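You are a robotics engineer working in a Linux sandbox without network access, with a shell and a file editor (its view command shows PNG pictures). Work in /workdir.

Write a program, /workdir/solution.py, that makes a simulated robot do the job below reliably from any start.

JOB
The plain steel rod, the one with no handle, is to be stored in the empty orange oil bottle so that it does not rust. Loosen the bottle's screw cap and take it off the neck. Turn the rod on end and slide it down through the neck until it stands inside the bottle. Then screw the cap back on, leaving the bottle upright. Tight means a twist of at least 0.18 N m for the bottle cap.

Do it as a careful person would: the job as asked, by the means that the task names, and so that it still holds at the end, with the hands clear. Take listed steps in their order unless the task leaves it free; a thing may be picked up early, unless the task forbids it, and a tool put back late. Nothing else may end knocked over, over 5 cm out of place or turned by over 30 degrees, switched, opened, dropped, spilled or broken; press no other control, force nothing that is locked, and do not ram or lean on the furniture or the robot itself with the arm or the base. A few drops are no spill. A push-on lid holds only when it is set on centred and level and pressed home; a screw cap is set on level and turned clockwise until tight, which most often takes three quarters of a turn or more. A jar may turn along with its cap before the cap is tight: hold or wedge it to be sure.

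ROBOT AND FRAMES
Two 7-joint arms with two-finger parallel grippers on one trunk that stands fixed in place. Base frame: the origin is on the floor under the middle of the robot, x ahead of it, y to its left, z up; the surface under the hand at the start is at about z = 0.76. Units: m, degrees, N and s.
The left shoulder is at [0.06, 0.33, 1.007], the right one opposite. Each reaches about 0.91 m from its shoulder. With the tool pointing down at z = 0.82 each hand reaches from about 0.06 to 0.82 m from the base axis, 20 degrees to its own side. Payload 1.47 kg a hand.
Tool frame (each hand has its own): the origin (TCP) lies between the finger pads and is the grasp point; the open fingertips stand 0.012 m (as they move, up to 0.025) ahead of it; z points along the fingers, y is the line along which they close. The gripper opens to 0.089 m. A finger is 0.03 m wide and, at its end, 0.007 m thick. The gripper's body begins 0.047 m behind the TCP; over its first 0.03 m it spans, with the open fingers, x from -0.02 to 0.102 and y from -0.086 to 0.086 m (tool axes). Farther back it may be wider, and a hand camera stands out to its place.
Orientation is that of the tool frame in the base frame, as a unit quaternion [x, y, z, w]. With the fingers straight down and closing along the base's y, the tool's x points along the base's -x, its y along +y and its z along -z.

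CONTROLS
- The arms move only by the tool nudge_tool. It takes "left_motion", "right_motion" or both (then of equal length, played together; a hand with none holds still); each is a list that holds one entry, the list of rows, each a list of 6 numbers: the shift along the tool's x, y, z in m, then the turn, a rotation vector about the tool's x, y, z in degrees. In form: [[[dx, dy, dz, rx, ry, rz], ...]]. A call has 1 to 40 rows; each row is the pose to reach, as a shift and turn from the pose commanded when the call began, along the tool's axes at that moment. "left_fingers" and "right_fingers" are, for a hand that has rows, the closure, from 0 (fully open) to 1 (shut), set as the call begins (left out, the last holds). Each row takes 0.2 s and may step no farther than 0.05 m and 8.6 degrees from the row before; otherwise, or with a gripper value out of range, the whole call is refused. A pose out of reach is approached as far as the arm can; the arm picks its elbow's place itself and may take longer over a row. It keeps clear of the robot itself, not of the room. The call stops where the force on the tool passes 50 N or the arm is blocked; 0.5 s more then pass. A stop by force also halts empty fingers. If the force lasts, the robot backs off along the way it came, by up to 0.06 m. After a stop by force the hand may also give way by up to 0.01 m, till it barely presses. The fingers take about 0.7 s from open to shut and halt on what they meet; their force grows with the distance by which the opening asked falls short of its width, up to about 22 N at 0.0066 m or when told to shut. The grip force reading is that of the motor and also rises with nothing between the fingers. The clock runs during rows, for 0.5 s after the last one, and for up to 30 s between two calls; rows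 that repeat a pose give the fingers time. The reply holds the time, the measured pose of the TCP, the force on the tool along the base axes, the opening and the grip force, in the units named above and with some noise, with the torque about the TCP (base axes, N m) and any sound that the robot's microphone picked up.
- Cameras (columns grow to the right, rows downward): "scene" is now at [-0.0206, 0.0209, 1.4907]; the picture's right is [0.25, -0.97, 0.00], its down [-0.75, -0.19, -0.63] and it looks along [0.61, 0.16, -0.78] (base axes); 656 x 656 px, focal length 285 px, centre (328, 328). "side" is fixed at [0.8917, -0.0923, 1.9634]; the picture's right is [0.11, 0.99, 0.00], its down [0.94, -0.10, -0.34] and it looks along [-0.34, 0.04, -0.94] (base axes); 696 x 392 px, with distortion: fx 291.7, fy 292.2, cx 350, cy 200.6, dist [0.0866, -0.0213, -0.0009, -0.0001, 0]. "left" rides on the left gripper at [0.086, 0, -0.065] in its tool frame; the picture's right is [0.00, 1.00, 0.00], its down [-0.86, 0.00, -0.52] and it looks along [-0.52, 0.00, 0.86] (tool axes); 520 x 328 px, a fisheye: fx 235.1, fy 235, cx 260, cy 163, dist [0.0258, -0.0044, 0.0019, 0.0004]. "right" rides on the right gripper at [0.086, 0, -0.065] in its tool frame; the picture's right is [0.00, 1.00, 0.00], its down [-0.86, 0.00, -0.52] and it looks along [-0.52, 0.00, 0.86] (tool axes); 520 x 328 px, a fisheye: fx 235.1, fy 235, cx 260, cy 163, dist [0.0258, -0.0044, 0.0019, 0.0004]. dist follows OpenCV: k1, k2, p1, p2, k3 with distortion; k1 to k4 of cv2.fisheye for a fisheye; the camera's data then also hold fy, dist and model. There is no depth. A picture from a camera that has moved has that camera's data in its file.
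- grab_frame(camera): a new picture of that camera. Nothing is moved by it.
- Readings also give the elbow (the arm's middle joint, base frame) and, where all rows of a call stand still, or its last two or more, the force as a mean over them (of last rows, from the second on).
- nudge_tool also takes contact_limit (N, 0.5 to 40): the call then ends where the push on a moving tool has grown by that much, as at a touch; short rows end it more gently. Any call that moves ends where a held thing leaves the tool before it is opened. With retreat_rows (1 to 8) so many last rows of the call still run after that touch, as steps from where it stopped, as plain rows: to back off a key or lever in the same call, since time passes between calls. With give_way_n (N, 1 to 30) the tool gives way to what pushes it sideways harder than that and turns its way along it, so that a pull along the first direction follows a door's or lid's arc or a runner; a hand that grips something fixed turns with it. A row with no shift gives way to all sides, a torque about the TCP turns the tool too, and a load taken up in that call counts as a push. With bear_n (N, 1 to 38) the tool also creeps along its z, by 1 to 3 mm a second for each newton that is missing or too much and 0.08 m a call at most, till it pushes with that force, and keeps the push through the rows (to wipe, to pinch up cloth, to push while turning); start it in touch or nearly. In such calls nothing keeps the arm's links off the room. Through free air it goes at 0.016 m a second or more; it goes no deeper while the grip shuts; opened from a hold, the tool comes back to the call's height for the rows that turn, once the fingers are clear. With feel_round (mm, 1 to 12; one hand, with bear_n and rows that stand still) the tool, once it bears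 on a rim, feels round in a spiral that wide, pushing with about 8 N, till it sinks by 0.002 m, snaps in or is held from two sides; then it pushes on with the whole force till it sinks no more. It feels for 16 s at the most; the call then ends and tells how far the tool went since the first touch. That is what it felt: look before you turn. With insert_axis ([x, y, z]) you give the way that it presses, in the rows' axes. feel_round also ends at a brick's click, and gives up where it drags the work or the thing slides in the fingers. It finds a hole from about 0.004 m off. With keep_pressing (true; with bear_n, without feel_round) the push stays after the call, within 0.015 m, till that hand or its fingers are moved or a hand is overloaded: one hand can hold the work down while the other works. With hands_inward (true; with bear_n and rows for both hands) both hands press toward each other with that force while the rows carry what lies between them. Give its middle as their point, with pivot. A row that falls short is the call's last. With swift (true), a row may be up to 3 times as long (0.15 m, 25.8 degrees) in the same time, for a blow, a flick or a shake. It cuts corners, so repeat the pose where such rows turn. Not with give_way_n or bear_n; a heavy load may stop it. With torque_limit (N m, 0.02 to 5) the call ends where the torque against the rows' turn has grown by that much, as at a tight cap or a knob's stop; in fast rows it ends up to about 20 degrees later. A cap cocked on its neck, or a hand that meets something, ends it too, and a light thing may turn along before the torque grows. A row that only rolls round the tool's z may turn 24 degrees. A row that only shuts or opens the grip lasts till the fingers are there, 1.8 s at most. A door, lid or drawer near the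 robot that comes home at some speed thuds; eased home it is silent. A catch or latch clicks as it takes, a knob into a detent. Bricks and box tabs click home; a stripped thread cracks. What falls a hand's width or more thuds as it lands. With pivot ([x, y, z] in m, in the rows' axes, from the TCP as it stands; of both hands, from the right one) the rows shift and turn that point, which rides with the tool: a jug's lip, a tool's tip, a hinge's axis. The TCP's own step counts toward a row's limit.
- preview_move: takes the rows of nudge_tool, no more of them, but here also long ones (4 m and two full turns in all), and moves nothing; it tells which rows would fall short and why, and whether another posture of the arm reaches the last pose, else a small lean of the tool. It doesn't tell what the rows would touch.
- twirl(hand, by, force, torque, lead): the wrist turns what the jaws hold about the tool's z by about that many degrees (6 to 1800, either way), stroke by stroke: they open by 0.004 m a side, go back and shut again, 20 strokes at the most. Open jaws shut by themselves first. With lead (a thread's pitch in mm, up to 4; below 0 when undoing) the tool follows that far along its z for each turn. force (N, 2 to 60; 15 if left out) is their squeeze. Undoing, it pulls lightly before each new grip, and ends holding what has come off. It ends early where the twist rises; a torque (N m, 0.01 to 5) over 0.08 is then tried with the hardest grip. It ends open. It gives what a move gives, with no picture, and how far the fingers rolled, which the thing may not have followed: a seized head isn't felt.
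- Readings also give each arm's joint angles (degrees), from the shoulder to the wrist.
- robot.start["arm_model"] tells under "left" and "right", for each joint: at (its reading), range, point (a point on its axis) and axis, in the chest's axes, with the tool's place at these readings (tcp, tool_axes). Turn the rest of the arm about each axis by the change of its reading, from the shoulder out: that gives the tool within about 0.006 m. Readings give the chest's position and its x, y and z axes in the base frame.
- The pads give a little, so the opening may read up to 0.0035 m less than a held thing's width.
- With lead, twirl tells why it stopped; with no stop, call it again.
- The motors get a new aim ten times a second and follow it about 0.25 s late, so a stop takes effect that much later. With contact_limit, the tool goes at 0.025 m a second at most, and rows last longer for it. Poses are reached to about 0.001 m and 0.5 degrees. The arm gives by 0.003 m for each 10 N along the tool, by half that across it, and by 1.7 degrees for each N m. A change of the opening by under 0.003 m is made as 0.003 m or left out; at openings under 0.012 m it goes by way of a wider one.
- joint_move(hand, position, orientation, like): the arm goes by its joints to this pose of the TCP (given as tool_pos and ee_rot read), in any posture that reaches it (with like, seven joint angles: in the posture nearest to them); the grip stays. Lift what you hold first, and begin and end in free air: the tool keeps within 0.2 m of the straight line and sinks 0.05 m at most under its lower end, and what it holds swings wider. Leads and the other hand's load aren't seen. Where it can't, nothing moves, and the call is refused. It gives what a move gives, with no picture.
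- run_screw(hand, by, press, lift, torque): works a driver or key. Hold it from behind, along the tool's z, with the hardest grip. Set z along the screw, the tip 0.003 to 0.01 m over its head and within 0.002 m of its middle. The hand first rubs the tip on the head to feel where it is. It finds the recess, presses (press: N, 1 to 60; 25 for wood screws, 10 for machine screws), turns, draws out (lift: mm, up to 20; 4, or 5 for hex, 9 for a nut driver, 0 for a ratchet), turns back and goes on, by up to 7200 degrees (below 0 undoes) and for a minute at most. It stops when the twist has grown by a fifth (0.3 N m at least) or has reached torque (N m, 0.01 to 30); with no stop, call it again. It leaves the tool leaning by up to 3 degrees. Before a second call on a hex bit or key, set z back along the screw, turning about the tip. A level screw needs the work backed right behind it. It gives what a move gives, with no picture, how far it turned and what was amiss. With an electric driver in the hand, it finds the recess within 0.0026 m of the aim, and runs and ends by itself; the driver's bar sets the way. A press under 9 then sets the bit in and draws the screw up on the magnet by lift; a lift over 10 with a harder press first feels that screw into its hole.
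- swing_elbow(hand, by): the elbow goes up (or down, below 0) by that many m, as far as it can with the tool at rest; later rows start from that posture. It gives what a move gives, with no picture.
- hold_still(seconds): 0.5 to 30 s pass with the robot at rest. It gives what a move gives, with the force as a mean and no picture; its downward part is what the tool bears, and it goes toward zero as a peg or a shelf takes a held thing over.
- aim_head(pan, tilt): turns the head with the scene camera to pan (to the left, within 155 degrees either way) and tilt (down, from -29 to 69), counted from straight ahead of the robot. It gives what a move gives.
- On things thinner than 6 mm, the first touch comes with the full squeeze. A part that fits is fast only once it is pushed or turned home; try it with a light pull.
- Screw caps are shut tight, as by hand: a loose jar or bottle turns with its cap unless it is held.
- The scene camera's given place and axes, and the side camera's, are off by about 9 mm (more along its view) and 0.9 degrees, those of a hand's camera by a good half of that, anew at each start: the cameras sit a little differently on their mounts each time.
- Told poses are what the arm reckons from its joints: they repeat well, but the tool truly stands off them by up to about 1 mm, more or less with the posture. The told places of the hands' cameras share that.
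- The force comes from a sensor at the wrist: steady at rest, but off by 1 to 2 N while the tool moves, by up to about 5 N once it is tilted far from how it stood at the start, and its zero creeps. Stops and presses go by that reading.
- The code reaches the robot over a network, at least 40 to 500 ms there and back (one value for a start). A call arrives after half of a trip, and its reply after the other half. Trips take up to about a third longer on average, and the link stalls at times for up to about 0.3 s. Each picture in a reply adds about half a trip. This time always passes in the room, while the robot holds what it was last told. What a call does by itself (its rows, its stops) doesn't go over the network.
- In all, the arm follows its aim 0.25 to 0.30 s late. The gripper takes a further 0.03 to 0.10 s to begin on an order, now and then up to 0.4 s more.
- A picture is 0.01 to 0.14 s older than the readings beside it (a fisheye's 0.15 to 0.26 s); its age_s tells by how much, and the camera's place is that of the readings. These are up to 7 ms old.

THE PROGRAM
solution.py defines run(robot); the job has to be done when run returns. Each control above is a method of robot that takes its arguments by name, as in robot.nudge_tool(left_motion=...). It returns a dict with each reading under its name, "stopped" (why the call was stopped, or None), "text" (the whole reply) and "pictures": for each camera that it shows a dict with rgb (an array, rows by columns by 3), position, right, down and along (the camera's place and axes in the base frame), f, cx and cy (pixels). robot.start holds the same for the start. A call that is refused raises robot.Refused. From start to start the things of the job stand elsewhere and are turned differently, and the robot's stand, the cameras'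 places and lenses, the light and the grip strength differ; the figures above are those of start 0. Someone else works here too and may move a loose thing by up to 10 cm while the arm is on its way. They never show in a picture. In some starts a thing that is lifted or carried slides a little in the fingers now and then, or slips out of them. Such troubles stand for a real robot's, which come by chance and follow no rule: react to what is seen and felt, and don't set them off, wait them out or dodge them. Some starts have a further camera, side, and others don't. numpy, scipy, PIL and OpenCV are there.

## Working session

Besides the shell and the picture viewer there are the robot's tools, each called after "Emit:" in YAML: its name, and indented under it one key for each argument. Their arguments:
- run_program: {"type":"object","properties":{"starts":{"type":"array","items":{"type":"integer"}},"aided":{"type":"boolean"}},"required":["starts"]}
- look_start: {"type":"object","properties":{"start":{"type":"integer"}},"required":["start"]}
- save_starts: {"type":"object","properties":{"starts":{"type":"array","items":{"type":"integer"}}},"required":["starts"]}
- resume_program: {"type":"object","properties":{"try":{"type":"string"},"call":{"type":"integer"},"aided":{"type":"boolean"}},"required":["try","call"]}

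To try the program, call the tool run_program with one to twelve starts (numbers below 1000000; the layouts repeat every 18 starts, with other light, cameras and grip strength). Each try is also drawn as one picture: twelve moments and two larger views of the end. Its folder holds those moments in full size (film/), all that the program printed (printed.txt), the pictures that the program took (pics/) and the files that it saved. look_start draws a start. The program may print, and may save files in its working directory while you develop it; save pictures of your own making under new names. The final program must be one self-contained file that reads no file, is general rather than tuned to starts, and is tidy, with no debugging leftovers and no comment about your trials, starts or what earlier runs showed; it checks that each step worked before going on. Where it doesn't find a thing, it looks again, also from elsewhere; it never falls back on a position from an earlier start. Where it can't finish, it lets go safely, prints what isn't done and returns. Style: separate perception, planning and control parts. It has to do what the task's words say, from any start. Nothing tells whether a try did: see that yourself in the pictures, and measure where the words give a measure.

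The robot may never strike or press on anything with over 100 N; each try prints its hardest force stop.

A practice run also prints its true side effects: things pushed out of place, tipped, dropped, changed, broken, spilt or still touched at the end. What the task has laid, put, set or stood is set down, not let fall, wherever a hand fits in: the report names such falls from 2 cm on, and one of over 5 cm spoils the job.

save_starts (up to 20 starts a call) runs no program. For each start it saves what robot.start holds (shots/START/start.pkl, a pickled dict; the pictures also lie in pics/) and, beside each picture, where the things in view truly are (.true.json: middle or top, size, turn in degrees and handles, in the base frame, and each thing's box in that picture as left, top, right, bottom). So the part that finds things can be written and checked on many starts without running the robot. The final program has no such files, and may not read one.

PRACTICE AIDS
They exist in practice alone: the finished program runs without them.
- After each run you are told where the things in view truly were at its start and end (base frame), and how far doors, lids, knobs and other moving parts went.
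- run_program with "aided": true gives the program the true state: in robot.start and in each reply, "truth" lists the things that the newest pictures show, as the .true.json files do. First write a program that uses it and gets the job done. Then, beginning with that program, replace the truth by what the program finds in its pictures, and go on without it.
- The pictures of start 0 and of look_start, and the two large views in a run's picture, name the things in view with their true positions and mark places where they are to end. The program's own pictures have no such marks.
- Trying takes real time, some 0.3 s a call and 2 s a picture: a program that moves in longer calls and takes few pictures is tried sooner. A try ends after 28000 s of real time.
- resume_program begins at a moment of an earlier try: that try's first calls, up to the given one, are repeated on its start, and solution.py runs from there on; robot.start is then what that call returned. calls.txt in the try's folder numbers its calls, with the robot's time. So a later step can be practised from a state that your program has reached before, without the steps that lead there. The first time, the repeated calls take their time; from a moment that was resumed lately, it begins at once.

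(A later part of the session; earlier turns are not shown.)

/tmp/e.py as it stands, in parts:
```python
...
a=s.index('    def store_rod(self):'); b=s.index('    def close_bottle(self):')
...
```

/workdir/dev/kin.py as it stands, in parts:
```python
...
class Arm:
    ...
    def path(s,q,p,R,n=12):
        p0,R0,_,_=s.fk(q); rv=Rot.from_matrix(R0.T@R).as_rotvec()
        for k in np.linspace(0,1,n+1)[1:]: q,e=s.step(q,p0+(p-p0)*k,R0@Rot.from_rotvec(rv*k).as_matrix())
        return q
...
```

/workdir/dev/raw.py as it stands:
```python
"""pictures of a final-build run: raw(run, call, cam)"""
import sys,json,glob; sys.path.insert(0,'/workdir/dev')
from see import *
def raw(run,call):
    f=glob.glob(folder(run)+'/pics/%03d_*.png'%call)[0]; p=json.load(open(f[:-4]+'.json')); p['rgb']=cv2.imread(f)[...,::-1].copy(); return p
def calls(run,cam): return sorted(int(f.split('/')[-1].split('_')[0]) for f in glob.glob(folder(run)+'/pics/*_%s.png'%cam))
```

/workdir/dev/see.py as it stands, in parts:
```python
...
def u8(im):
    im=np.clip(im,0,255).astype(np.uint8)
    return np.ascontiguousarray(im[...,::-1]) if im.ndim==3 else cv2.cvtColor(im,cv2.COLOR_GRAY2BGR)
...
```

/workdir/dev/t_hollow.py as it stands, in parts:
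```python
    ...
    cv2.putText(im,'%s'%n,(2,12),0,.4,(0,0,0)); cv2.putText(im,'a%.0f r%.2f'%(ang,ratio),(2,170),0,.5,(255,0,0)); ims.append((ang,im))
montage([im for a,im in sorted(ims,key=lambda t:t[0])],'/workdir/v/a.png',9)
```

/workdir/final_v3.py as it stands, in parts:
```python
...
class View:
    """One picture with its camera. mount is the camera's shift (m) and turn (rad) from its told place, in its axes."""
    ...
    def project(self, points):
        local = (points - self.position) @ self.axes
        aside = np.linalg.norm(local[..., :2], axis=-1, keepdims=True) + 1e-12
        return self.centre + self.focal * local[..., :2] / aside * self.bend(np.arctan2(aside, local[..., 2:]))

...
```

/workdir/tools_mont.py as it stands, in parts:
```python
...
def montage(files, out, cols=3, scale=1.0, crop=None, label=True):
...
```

Emit:
run_program:
  starts: [1030,1031,1032,1033,1034,1035,1036,1037,1038,1039]

```text
start 1030: the program ran to its end; ended at 430 s after 194 calls; force stops 0; side effects: none; picture: runs/040_start1030/film.png
truly, at the start (base frame, m): oil bottle middle [0.349, -0.047, 0.865], turned -39.0 degrees; steel rod middle [0.415, -0.272, 0.765], turned 1.0 degrees; tool stand middle [0.956, -0.199, 0.786], turned 90.0 degrees; bottle cap middle [0.349, -0.047, 0.964], turned -39.0 degrees
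truly, at the end (base frame, m): oil bottle middle [0.348, -0.048, 0.865], turned -39.0 degrees; steel rod middle [0.34, -0.04, 0.85], turned 117.0 degrees; tool stand middle [0.956, -0.199, 0.786], turned 90.0 degrees; insulating tape middle [0.555, 0.42, 0.769], turned 90.0 degrees; spirit pad tin middle [0.562, 0.335, 0.769], turned 90.0 degrees; bottle cap middle [0.348, -0.048, 0.964], turned -101.0 degrees; tape roll middle [0.66, 0.285, 0.783], turned 90.0 degrees; red meter lead middle [0.67, -0.335, 0.773]; black meter lead middle [0.649, -0.266, 0.773]
truly, parts that move: carton flap turns from 0 (shut) to 150 (open) degrees: -0 at the start, -0 to -0 on the way, -0 at the end; meter power key slides from 0 (shut) to 2 (open) mm: -0 at the start, -0 to -0 on the way, -0 at the end
The rod is in the bottle, and the cap is tight.

start 1031: the program ran to its end; ended at 469 s after 205 calls; force stops 0; side effects: none; picture: runs/040_start1031/film.png
truly, at the start (base frame, m): oil bottle middle [0.441, 0.265, 0.865], turned -96.0 degrees; steel rod middle [0.344, -0.287, 0.765], turned -149.0 degrees; tool stand middle [0.957, -0.249, 0.786], turned 90.0 degrees; bottle cap middle [0.441, 0.265, 0.964], turned -96.0 degrees; green battery middle [0.58, -0.098, 0.775], turned 95.0 degrees
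truly, at the end (base frame, m): oil bottle middle [0.441, 0.265, 0.865], turned -97.0 degrees; steel rod middle [0.437, 0.255, 0.85], turned 69.0 degrees; tool stand middle [0.957, -0.249, 0.786], turned 90.0 degrees; bottle cap middle [0.441, 0.265, 0.964], turned 78.0 degrees; insulating tape middle [0.555, 0.37, 0.769], turned 90.0 degrees; black meter lead middle [0.649, -0.316, 0.773]; spirit pad tin middle [0.562, 0.285, 0.769], turned 90.0 degrees; red meter lead middle [0.67, -0.385, 0.773]; fan rotor middle [0.696, 0.456, 0.777], turned 155.0 degrees
truly, parts that move: iron mains switch turns from -12 (shut) to 12 (open) degrees: -12 at the start, -12 to -12 on the way, -12 at the end; carton flap turns from 0 (shut) to 150 (open) degrees: -0 at the start, -0 to -0 on the way, -0 at the end
The rod is in the bottle, and the cap is tight.

start 1032: the program ran to its end; ended at 497 s after 224 calls; force stops 0; side effects: none; picture: runs/040_start1032/film.png
truly, at the start (base frame, m): oil bottle middle [0.473, -0.034, 0.865], turned -1.0 degrees; steel rod middle [0.389, -0.257, 0.765], turned 107.0 degrees; tool stand middle [1.006, -0.199, 0.786], turned 90.0 degrees; bottle cap middle [0.473, -0.034, 0.964], turned -1.0 degrees
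truly, at the end (base frame, m): oil bottle middle [0.472, -0.035, 0.865], turned -1.0 degrees; tool stand middle [1.006, -0.199, 0.786], turned 90.0 degrees; insulating tape middle [0.605, 0.42, 0.769], turned 90.0 degrees; spirit pad tin middle [0.612, 0.335, 0.769], turned 90.0 degrees; bottle cap middle [0.472, -0.035, 0.964], turned 125.0 degrees
The rod is in the bottle, and the cap is tight.

start 1033: the program ran to its end; ended at 463 s after 187 calls; force stops 0; side effects: none; picture: runs/040_start1033/film.png
truly, at the start (base frame, m): oil bottle middle [0.388, -0.147, 0.865], turned 101.0 degrees; steel rod middle [0.278, -0.079, 0.765], turned -88.0 degrees; tool stand middle [0.957, -0.299, 0.786], turned 90.0 degrees; bottle cap middle [0.388, -0.147, 0.964], turned 101.0 degrees; glass fuse middle [0.6, 0.039, 0.763], turned 175.0 degrees; spirit pad tin middle [0.562, 0.235, 0.769], turned 90.0 degrees; tape roll middle [0.66, 0.185, 0.783], turned 90.0 degrees; green battery middle [0.58, -0.148, 0.775], turned 95.0 degrees; insulating tape middle [0.555, 0.32, 0.769], turned 90.0 degrees; yellow screwdriver middle [0.65, -0.073, 0.767], turned 102.0 degrees; fan capacitor middle [0.78, 0.04, 0.769], turned 102.0 degrees
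truly, at the end (base frame, m): oil bottle middle [0.388, -0.147, 0.865], turned 101.0 degrees; steel rod middle [0.387, -0.157, 0.85], turned 84.0 degrees; tool stand middle [0.957, -0.299, 0.786], turned 90.0 degrees; bottle cap middle [0.388, -0.147, 0.964], turned -102.0 degrees; insulating tape middle [0.555, 0.32, 0.769], turned 90.0 degrees; spirit pad tin middle [0.562, 0.235, 0.769], turned 90.0 degrees; black meter lead middle [0.649, -0.366, 0.773]; red meter lead middle [0.67, -0.435, 0.773]; fan rotor middle [0.696, 0.406, 0.777], turned 155.0 degrees
truly, parts that move: iron mains switch turns from -12 (shut) to 12 (open) degrees: -12 at the start, -12 to -12 on the way, -12 at the end; meter power key slides from 0 (shut) to 2 (open) mm: -0 at the start, -0 to -0 on the way, -0 at the end
The rod is in the bottle, and the cap is tight.

start 1034: the program ran to its end; ended at 501 s after 229 calls; force stops 0; side effects: none; picture: runs/040_start1034/film.png
truly, at the start (base frame, m): oil bottle middle [0.285, -0.048, 0.865], turned -157.0 degrees; steel rod middle [0.4, -0.379, 0.765], turned -118.0 degrees; bottle orange top [0.285, -0.048, 0.764], turned -157.0 degrees; tool stand middle [0.907, -0.299, 0.786], turned 90.0 degrees; bottle cap middle [0.285, -0.048, 0.964], turned -157.0 degrees; green battery middle [0.53, -0.148, 0.775], turned 95.0 degrees; glass fuse middle [0.55, 0.039, 0.763], turned 175.0 degrees; yellow screwdriver middle [0.6, -0.073, 0.767], turned 102.0 degrees; spirit pad tin middle [0.512, 0.235, 0.769], turned 90.0 degrees; tape roll middle [0.61, 0.185, 0.783], turned 90.0 degrees
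truly, at the end (base frame, m): oil bottle middle [0.286, -0.047, 0.865], turned -158.0 degrees; steel rod middle [0.274, -0.054, 0.85], turned 52.0 degrees; tool stand middle [0.907, -0.299, 0.786], turned 90.0 degrees; insulating tape middle [0.505, 0.32, 0.769], turned 90.0 degrees; black meter lead middle [0.599, -0.366, 0.773]; spirit pad tin middle [0.512, 0.235, 0.769], turned 90.0 degrees; red meter lead middle [0.62, -0.435, 0.773]; bottle cap middle [0.286, -0.047, 0.964], turned 21.0 degrees; fan rotor middle [0.646, 0.406, 0.777], turned 155.0 degrees; black meter plug middle [0.704, -0.404, 0.807], turned -72.0 degrees; red meter plug middle [0.712, -0.429, 0.807], turned -72.0 degrees; green battery middle [0.53, -0.148, 0.775], turned 95.0 degrees; iron mains switch middle [0.655, 0.602, 0.794], turned to -12.0 degrees (shut -12.0, open 12.0); tape roll middle [0.61, 0.185, 0.783], turned 90.0 degrees
truly, parts that move: iron mains switch turns from -12 (shut) to 12 (open) degrees: -12 at the start, -12 to -12 on the way, -12 at the end; meter power key slides from 0 (shut) to 2 (open) mm: -0 at the start, -0 to -0 on the way, -0 at the end
While trying to take the cap off: what the left hand held has slipped out.
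The rod is in the bottle, and the cap is tight.

start 1035: the program ran to its end; ended at 454 s after 187 calls; force stops 0; side effects: none; picture: runs/040_start1035/film.png
truly, at the start (base frame, m): oil bottle middle [0.319, 0.222, 0.865], turned -73.0 degrees; steel rod middle [0.412, -0.057, 0.765], turned 68.0 degrees; bottle orange top [0.319, 0.222, 0.764], turned -73.0 degrees; tool stand middle [1.029, -0.232, 0.786], turned 56.0 degrees; bottle cap middle [0.319, 0.222, 0.964], turned -73.0 degrees; black meter lead middle [0.649, -0.316, 0.773]; red meter lead middle [0.67, -0.385, 0.773]; green battery middle [0.58, -0.099, 0.775], turned 95.0 degrees; insulating tape middle [0.555, 0.37, 0.769], turned 90.0 degrees; spirit pad tin middle [0.562, 0.285, 0.769], turned 90.0 degrees
truly, at the end (base frame, m): oil bottle middle [0.321, 0.223, 0.865], turned -73.0 degrees; steel rod middle [0.32, 0.223, 0.85], turned -124.0 degrees; tool stand middle [1.029, -0.232, 0.786], turned 56.0 degrees; bottle cap middle [0.321, 0.223, 0.964], turned -74.0 degrees; insulating tape middle [0.555, 0.37, 0.769], turned 90.0 degrees; spirit pad tin middle [0.562, 0.285, 0.769], turned 90.0 degrees; black meter lead middle [0.649, -0.316, 0.773]; red meter lead middle [0.67, -0.385, 0.773]; fan rotor middle [0.696, 0.456, 0.777], turned 155.0 degrees
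truly, parts that move: iron mains switch turns from -12 (shut) to 12 (open) degrees: -12 at the start, -12 to -12 on the way, -12 at the end; carton flap turns from 0 (shut) to 150 (open) degrees: -0 at the start, -0 to -0 on the way, -0 at the end
The rod is in the bottle, and the cap is tight.

start 1036: the program ran to its end; ended at 432 s after 220 calls; force stops 0; side effects: none; picture: runs/040_start1036/film.png
truly, at the start (base frame, m): oil bottle middle [0.332, 0.145, 0.865], turned 11.0 degrees; steel rod middle [0.482, -0.055, 0.765], turned -8.0 degrees; tool stand middle [0.956, -0.299, 0.786], turned 90.0 degrees; bottle cap middle [0.332, 0.145, 0.964], turned 11.0 degrees; green battery middle [0.58, -0.149, 0.775], turned 95.0 degrees; yellow screwdriver middle [0.65, -0.074, 0.767], turned 102.0 degrees
truly, at the end (base frame, m): oil bottle middle [0.333, 0.145, 0.865], turned 11.0 degrees; steel rod middle [0.344, 0.151, 0.85], turned -158.0 degrees; tool stand middle [0.956, -0.299, 0.786], turned 90.0 degrees; bottle cap middle [0.333, 0.145, 0.964], turned 10.0 degrees; insulating tape middle [0.555, 0.32, 0.769], turned 90.0 degrees; spirit pad tin middle [0.562, 0.235, 0.769], turned 90.0 degrees; black meter lead middle [0.649, -0.366, 0.773]; red meter lead middle [0.67, -0.435, 0.773]; fan rotor middle [0.696, 0.406, 0.777], turned 155.0 degrees
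truly, parts that move: iron mains switch turns from -12 (shut) to 12 (open) degrees: -12 at the start, -12 to -12 on the way, -12 at the end
The rod is in the bottle, and the cap is tight.

start 1037: the program ran to its end; ended at 671 s after 330 calls; force stops 0; side effects: none; picture: runs/040_start1037/film.png
truly, at the start (base frame, m): oil bottle middle [0.327, 0.056, 0.865], turned -111.0 degrees; steel rod middle [0.329, -0.165, 0.765], turned 46.0 degrees; tool stand middle [0.956, -0.199, 0.786], turned 90.0 degrees; bottle cap middle [0.327, 0.056, 0.964], turned -111.0 degrees
truly, at the end (base frame, m): oil bottle middle [0.328, 0.057, 0.865], turned -111.0 degrees; steel rod middle [0.328, 0.054, 0.85], turned 143.0 degrees; tool stand middle [0.956, -0.199, 0.786], turned 90.0 degrees; insulating tape middle [0.555, 0.42, 0.769], turned 90.0 degrees; spirit pad tin middle [0.562, 0.335, 0.769], turned 90.0 degrees; bottle cap middle [0.328, 0.057, 0.964], turned -1.0 degrees; tape roll middle [0.66, 0.285, 0.783], turned 90.0 degrees; red meter lead middle [0.67, -0.335, 0.773]; black meter lead middle [0.649, -0.266, 0.773]
truly, parts that move: carton flap turns from 0 (shut) to 150 (open) degrees: -0 at the start, -0 to -0 on the way, -0 at the end
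While trying to screw the cap back on: what the left hand held has slipped out.
While trying to screw the cap back on: what the left hand held has slipped out.
The rod is in the bottle, and the cap is tight.

start 1038: the program ran to its end; ended at 507 s after 229 calls; force stops 0; side effects: none; picture: runs/040_start1038/film.png
truly, at the start (base frame, m): oil bottle middle [0.321, 0.054, 0.865], turned -3.0 degrees; steel rod middle [0.368, -0.26, 0.765], turned 117.0 degrees; tool stand middle [1.052, -0.339, 0.786], turned 102.0 degrees; bottle cap middle [0.321, 0.054, 0.964], turned -3.0 degrees; green battery middle [0.58, -0.148, 0.775], turned 95.0 degrees
truly, at the end (base frame, m): oil bottle middle [0.32, 0.054, 0.865], turned -3.0 degrees; steel rod middle [0.307, 0.052, 0.85], turned 14.0 degrees; tool stand middle [1.052, -0.339, 0.786], turned 102.0 degrees; insulating tape middle [0.555, 0.32, 0.769], turned 90.0 degrees; bottle cap middle [0.32, 0.054, 0.964], turned 3.0 degrees; spirit pad tin middle [0.562, 0.235, 0.769], turned 90.0 degrees; black meter lead middle [0.649, -0.366, 0.773]; red meter lead middle [0.67, -0.435, 0.773]; fan rotor middle [0.696, 0.406, 0.777], turned 155.0 degrees
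truly, parts that move: iron mains switch turns from -12 (shut) to 12 (open) degrees: -12 at the start, -12 to -12 on the way, -12 at the end; meter power key slides from 0 (shut) to 2 (open) mm: -0 at the start, -0 to -0 on the way, -0 at the end
The rod is in the bottle, and the cap is tight.

start 1039: the program ran to its end; ended at 439 s after 197 calls; force stops 0; side effects: none; picture: runs/040_start1039/film.png
truly, at the start (base frame, m): oil bottle middle [0.279, 0.142, 0.865], turned 115.0 degrees; steel rod middle [0.292, -0.201, 0.765], turned -109.0 degrees; tool stand middle [0.907, -0.249, 0.786], turned 90.0 degrees; bottle cap middle [0.279, 0.142, 0.964], turned 115.0 degrees; green battery middle [0.53, -0.098, 0.775], turned 95.0 degrees; spirit pad tin middle [0.512, 0.285, 0.769], turned 90.0 degrees; insulating tape middle [0.505, 0.37, 0.769], turned 90.0 degrees; yellow screwdriver middle [0.6, -0.023, 0.767], turned 102.0 degrees; tape roll middle [0.61, 0.235, 0.783], turned 90.0 degrees; glass fuse middle [0.55, 0.089, 0.763], turned 175.0 degrees
truly, at the end (base frame, m): oil bottle middle [0.277, 0.143, 0.865], turned 114.0 degrees; steel rod middle [0.275, 0.156, 0.85], turned -85.0 degrees; tool stand middle [0.907, -0.249, 0.786], turned 90.0 degrees; bottle cap middle [0.277, 0.143, 0.964], turned -105.0 degrees; insulating tape middle [0.505, 0.37, 0.769], turned 90.0 degrees; spirit pad tin middle [0.512, 0.285, 0.769], turned 90.0 degrees; black meter lead middle [0.599, -0.316, 0.773]; red meter lead middle [0.62, -0.385, 0.773]; fan rotor middle [0.646, 0.456, 0.777], turned 155.0 degrees; tape roll middle [0.61, 0.235, 0.783], turned 90.0 degrees; black meter plug middle [0.704, -0.354, 0.807], turned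 -72.0 degrees; red meter plug middle [0.712, -0.379, 0.807], turned -72.0 degrees
truly, parts that move: iron mains switch turns from -12 (shut) to 12 (open) degrees: -12 at the start, -12 to -12 on the way, -12 at the end; carton flap turns from 0 (shut) to 150 (open) degrees: -0 at the start, -0 to -0 on the way, -0 at the end; meter power key slides from 0 (shut) to 2 (open) mm: -0 at the start, -0 to -0 on the way, -0 at the end
The rod is in the bottle, and the cap is tight.
```

```bash
cd /workdir; ls runs/040_start1032/film; ls runs/040_start1032/pics/*scene.png; wc -l v/k_*.txt; for k in cap rod bot; do echo == $k; grep "FAILED\|LIMIT" v/k_$k.txt | cut -c1-220; done; pgrep -fa ksim | head -3
```

```text
00_0s.png
01_19s.png
02_41s.png
03_68s.png
04_95s.png
05_120s.png
06_191s.png
07_234s.png
08_294s.png
09_322s.png
10_402s.png
11_497s.png
runs/040_start1032/pics/000_scene.png
runs/040_start1032/pics/008_scene.png
runs/040_start1032/pics/138_scene.png
runs/040_start1032/pics/161_scene.png
runs/040_start1032/pics/163_scene.png
runs/040_start1032/pics/164_scene.png
runs/040_start1032/pics/166_scene.png
   62 v/k_bot.txt
  116 v/k_cap.txt
    0 v/k_err.txt
  120 v/k_rod.txt
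  298 total
== cap
230 ok B [0.28 0.07] 130 cap [0.52 0.09] -4: pick, pick, seated, LIMIT left ['grip_top', 'travel', 'move'] [  0.403  -0.004   1.184 -95.833  90.   ] [ 163.  -18. -102.   74.  -18.  102.  -39.] | close: the left hand did 
276 FAILED B [ 0.44 -0.12] 93 cap [ 0.48 -0.25] -1.0:  | close: the cap can't be made out.| close: the cap can't be made out.| close: the cap can't be made out. 153s
== rod
54 FAILED B [0.32 0.07] 80 rod [ 0.37 -0.01] 46:  | rod: the right hand has no free way.| rod: the right hand has no free way.| rod: the right hand has no free way.| rod: the right hand has no free way. 8s
101 FAILED B [0.46 0.  ] 122 rod [0.48 0.07] 131:  | rod: the left hand has no free way.| rod: the left hand has no free way.| rod: the left hand has no free way.| rod: the left hand has no free way. 13s
112 FAILED B [0.3 0.2] 123 rod [0.38 0.21] 94:  | rod: the left hand has no free way.| rod: the left hand has no free way.| rod: the left hand has no free way.| rod: the left hand has no free way. 19s
== bot
10 FAILED B [ 0.54 -0.12] 149:  | open: the bottle can't be made out from above.| open: the bottle can't be made out from above.| open: the bottle can't be made out from above. 71s
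17 FAILED B [ 0.5  -0.15] 100:  | open: the bottle can't be made out from above.| open: the bottle can't be made out from above.| open: the bottle can't be made out from above. 71s
31 FAILED B [ 0.52 -0.21] 121:  | open: the bottle can't be made out from above.| open: the bottle can't be made out from above.| open: the bottle can't be made out from above. 66s
43 FAILED B [ 0.45 -0.22] 4:  | open: the bottle can't be made out from above.| open: the bottle can't be made out from above.| open: the bottle can't be made out from above. 73s
46 FAILED B [ 0.52 -0.2 ] 49:  | open: the bottle can't be made out from above.| open: the bottle can't be made out from above.| open: the bottle can't be made out from above. 69s
56 FAILED B [ 0.47 -0.24] 177:  | open: the bottle can't be made out from above.| open: the bottle can't be made out from above.| open: the bottle can't be made out from above. 68s
5555 sh -c nice python3 dev/ksim.py cap_case "range(200,320)" > v/k_cap.txt; nice python3 dev/ksim.py rod_case "range(200,320)" > v/k_rod.txt; nice python3 dev/ksim.py bottle_case "range(70,130)" > v/k_bot.txt
```

View /workdir/runs/040_start1032/film.png

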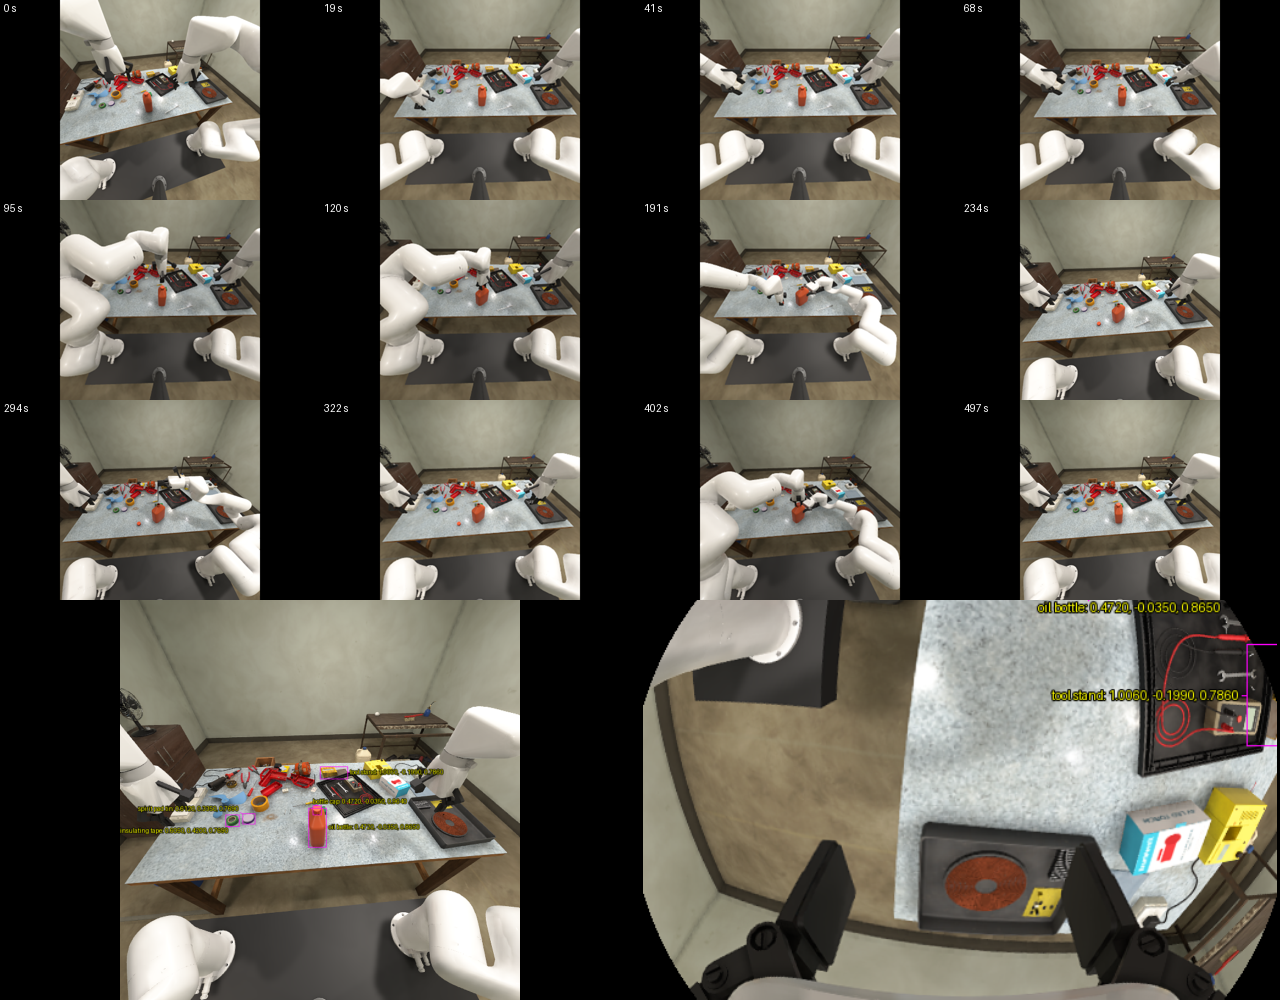

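```bash
cd /workdir && python3 - <<'E'
import sys; sys.path.insert(0,'dev')
from raw import *
ims=[]
for c in (138,164,166):
    v=View(raw('40_1032',c)); x,y=v.project(np.array([.473,-.034,1.0])).astype(int)
    im=cv2.resize(u8(v.rgb[y-100:y+100,x-70:x+70]),None,fx=3,fy=3,interpolation=cv2.INTER_CUBIC); cv2.putText(im,str(c),(3,16),0,.6,(0,255,255)); ims.append(im)
montage(ims,'/workdir/v/a.png',3)
E
tail -2 runs/040_start1032/calls.txt; cmp solution.py final_v3.py
cat > solution.py <<'E'
def run(robot):
    replies = [robot.start] + [robot.grab_frame(camera=c) for c in ("scene", "left", "right")]
    for reply in replies:
        print([{k: t.get(k) for k in ("name", "centre", "tilt", "foot_top_z")} for t in reply.get("truth") or [] if t["name"] == "steel rod"])
E
```

```text
223 495.4 s nudge_tool
224 496.5 s nudge_tool
```

View /workdir/v/a.png

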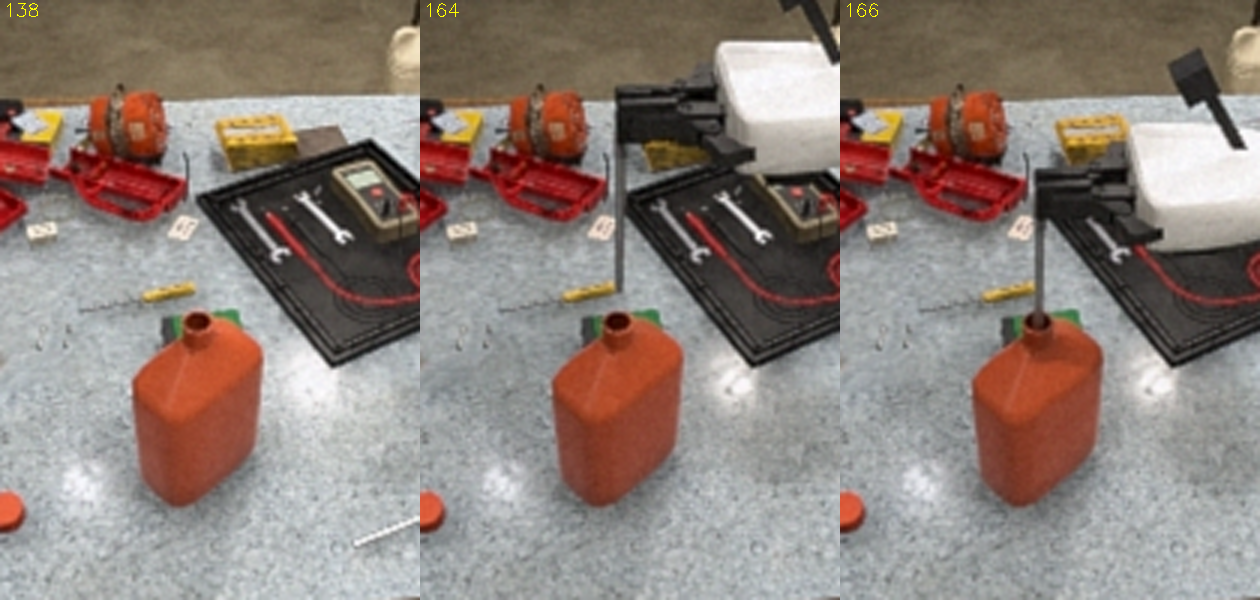

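Emit:
resume_program:
  try: "runs/040_start1032"
  call: 224
  aided: true

```text
start 1032: the program ran to its end; ended at 497 s after 3 calls; force stops 0; side effects: none; picture: runs/041_start1032/film.png
truly, at the start (base frame, m): oil bottle middle [0.473, -0.034, 0.865], turned -1.0 degrees; steel rod middle [0.389, -0.257, 0.765], turned 107.0 degrees; tool stand middle [1.006, -0.199, 0.786], turned 90.0 degrees; bottle cap middle [0.473, -0.034, 0.964], turned -1.0 degrees
truly, at the end (base frame, m): oil bottle middle [0.472, -0.035, 0.865], turned -1.0 degrees; tool stand middle [1.006, -0.199, 0.786], turned 90.0 degrees; insulating tape middle [0.605, 0.42, 0.769], turned 90.0 degrees; spirit pad tin middle [0.612, 0.335, 0.769], turned 90.0 degrees; bottle cap middle [0.472, -0.035, 0.964], turned 125.0 degrees
[{'name': 'steel rod', 'centre': [0.483, -0.038, 0.85], 'tilt': 99, 'foot_top_z': [0.763, 0.936]}]
[{'name': 'steel rod', 'centre': [0.483, -0.038, 0.85], 'tilt': 99, 'foot_top_z': [0.763, 0.936]}]
[{'name': 'steel rod', 'centre': [0.483, -0.038, 0.85], 'tilt': 99, 'foot_top_z': [0.763, 0.936]}]
[]
```

```bash
cd /workdir && cp final_v3.py solution.py && cmp solution.py runs/040_start1032/solution.py && echo restored
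```

```text
restored
```

```bash
cd /workdir && cmp solution.py final_v3.py && echo "identical to tested build" && python -m py_compile solution.py && echo "compiles" && wc -l solution.py && (grep -nE "open\(|truth|pickle|imwrite|\.save\(|np\.load" solution.py || echo "no file access / truth use"); pgrep -af "dev/ksim.py" | head
```

```text
identical to tested build
compiles
1891 solution.py
1164:    def open(self, opening=FULL_OPENING):
1518:            hand.open(max(hand.opening + 0.015, ROD_OPENING))
1539:        hand.open(TOP_OPENING)
1552:        hand.open(TOP_OPENING)
1596:        right.open()
1602:        right.open(BODY_WIDTHS[1])
1608:        self.right.open()
1635:        left.open(TOP_OPENING)
1642:        left.open(TOP_OPENING)
1706:            left.open(CAP_WIDTHS[1] + 0.008)
1726:            hand.open(ROD_OPENING)
1780:        hand.open(ROD_OPENING)
1860:        hand.open(ROD_OPENING)
5555 sh -c nice python3 dev/ksim.py cap_case "range(200,320)" > v/k_cap.txt; nice python3 dev/ksim.py rod_case "range(200,320)" > v/k_rod.txt; nice python3 dev/ksim.py bottle_case "range(70,130)" > v/k_bot.txt
```

```bash
cd /workdir && kill 5555 5847 5848 5849; sleep 1; pgrep -af "dev/[k]sim.py" || echo "offline sweep stopped"; cmp solution.py final_v3.py && echo "solution unchanged"
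```

```text
offline sweep stopped
solution unchanged
```

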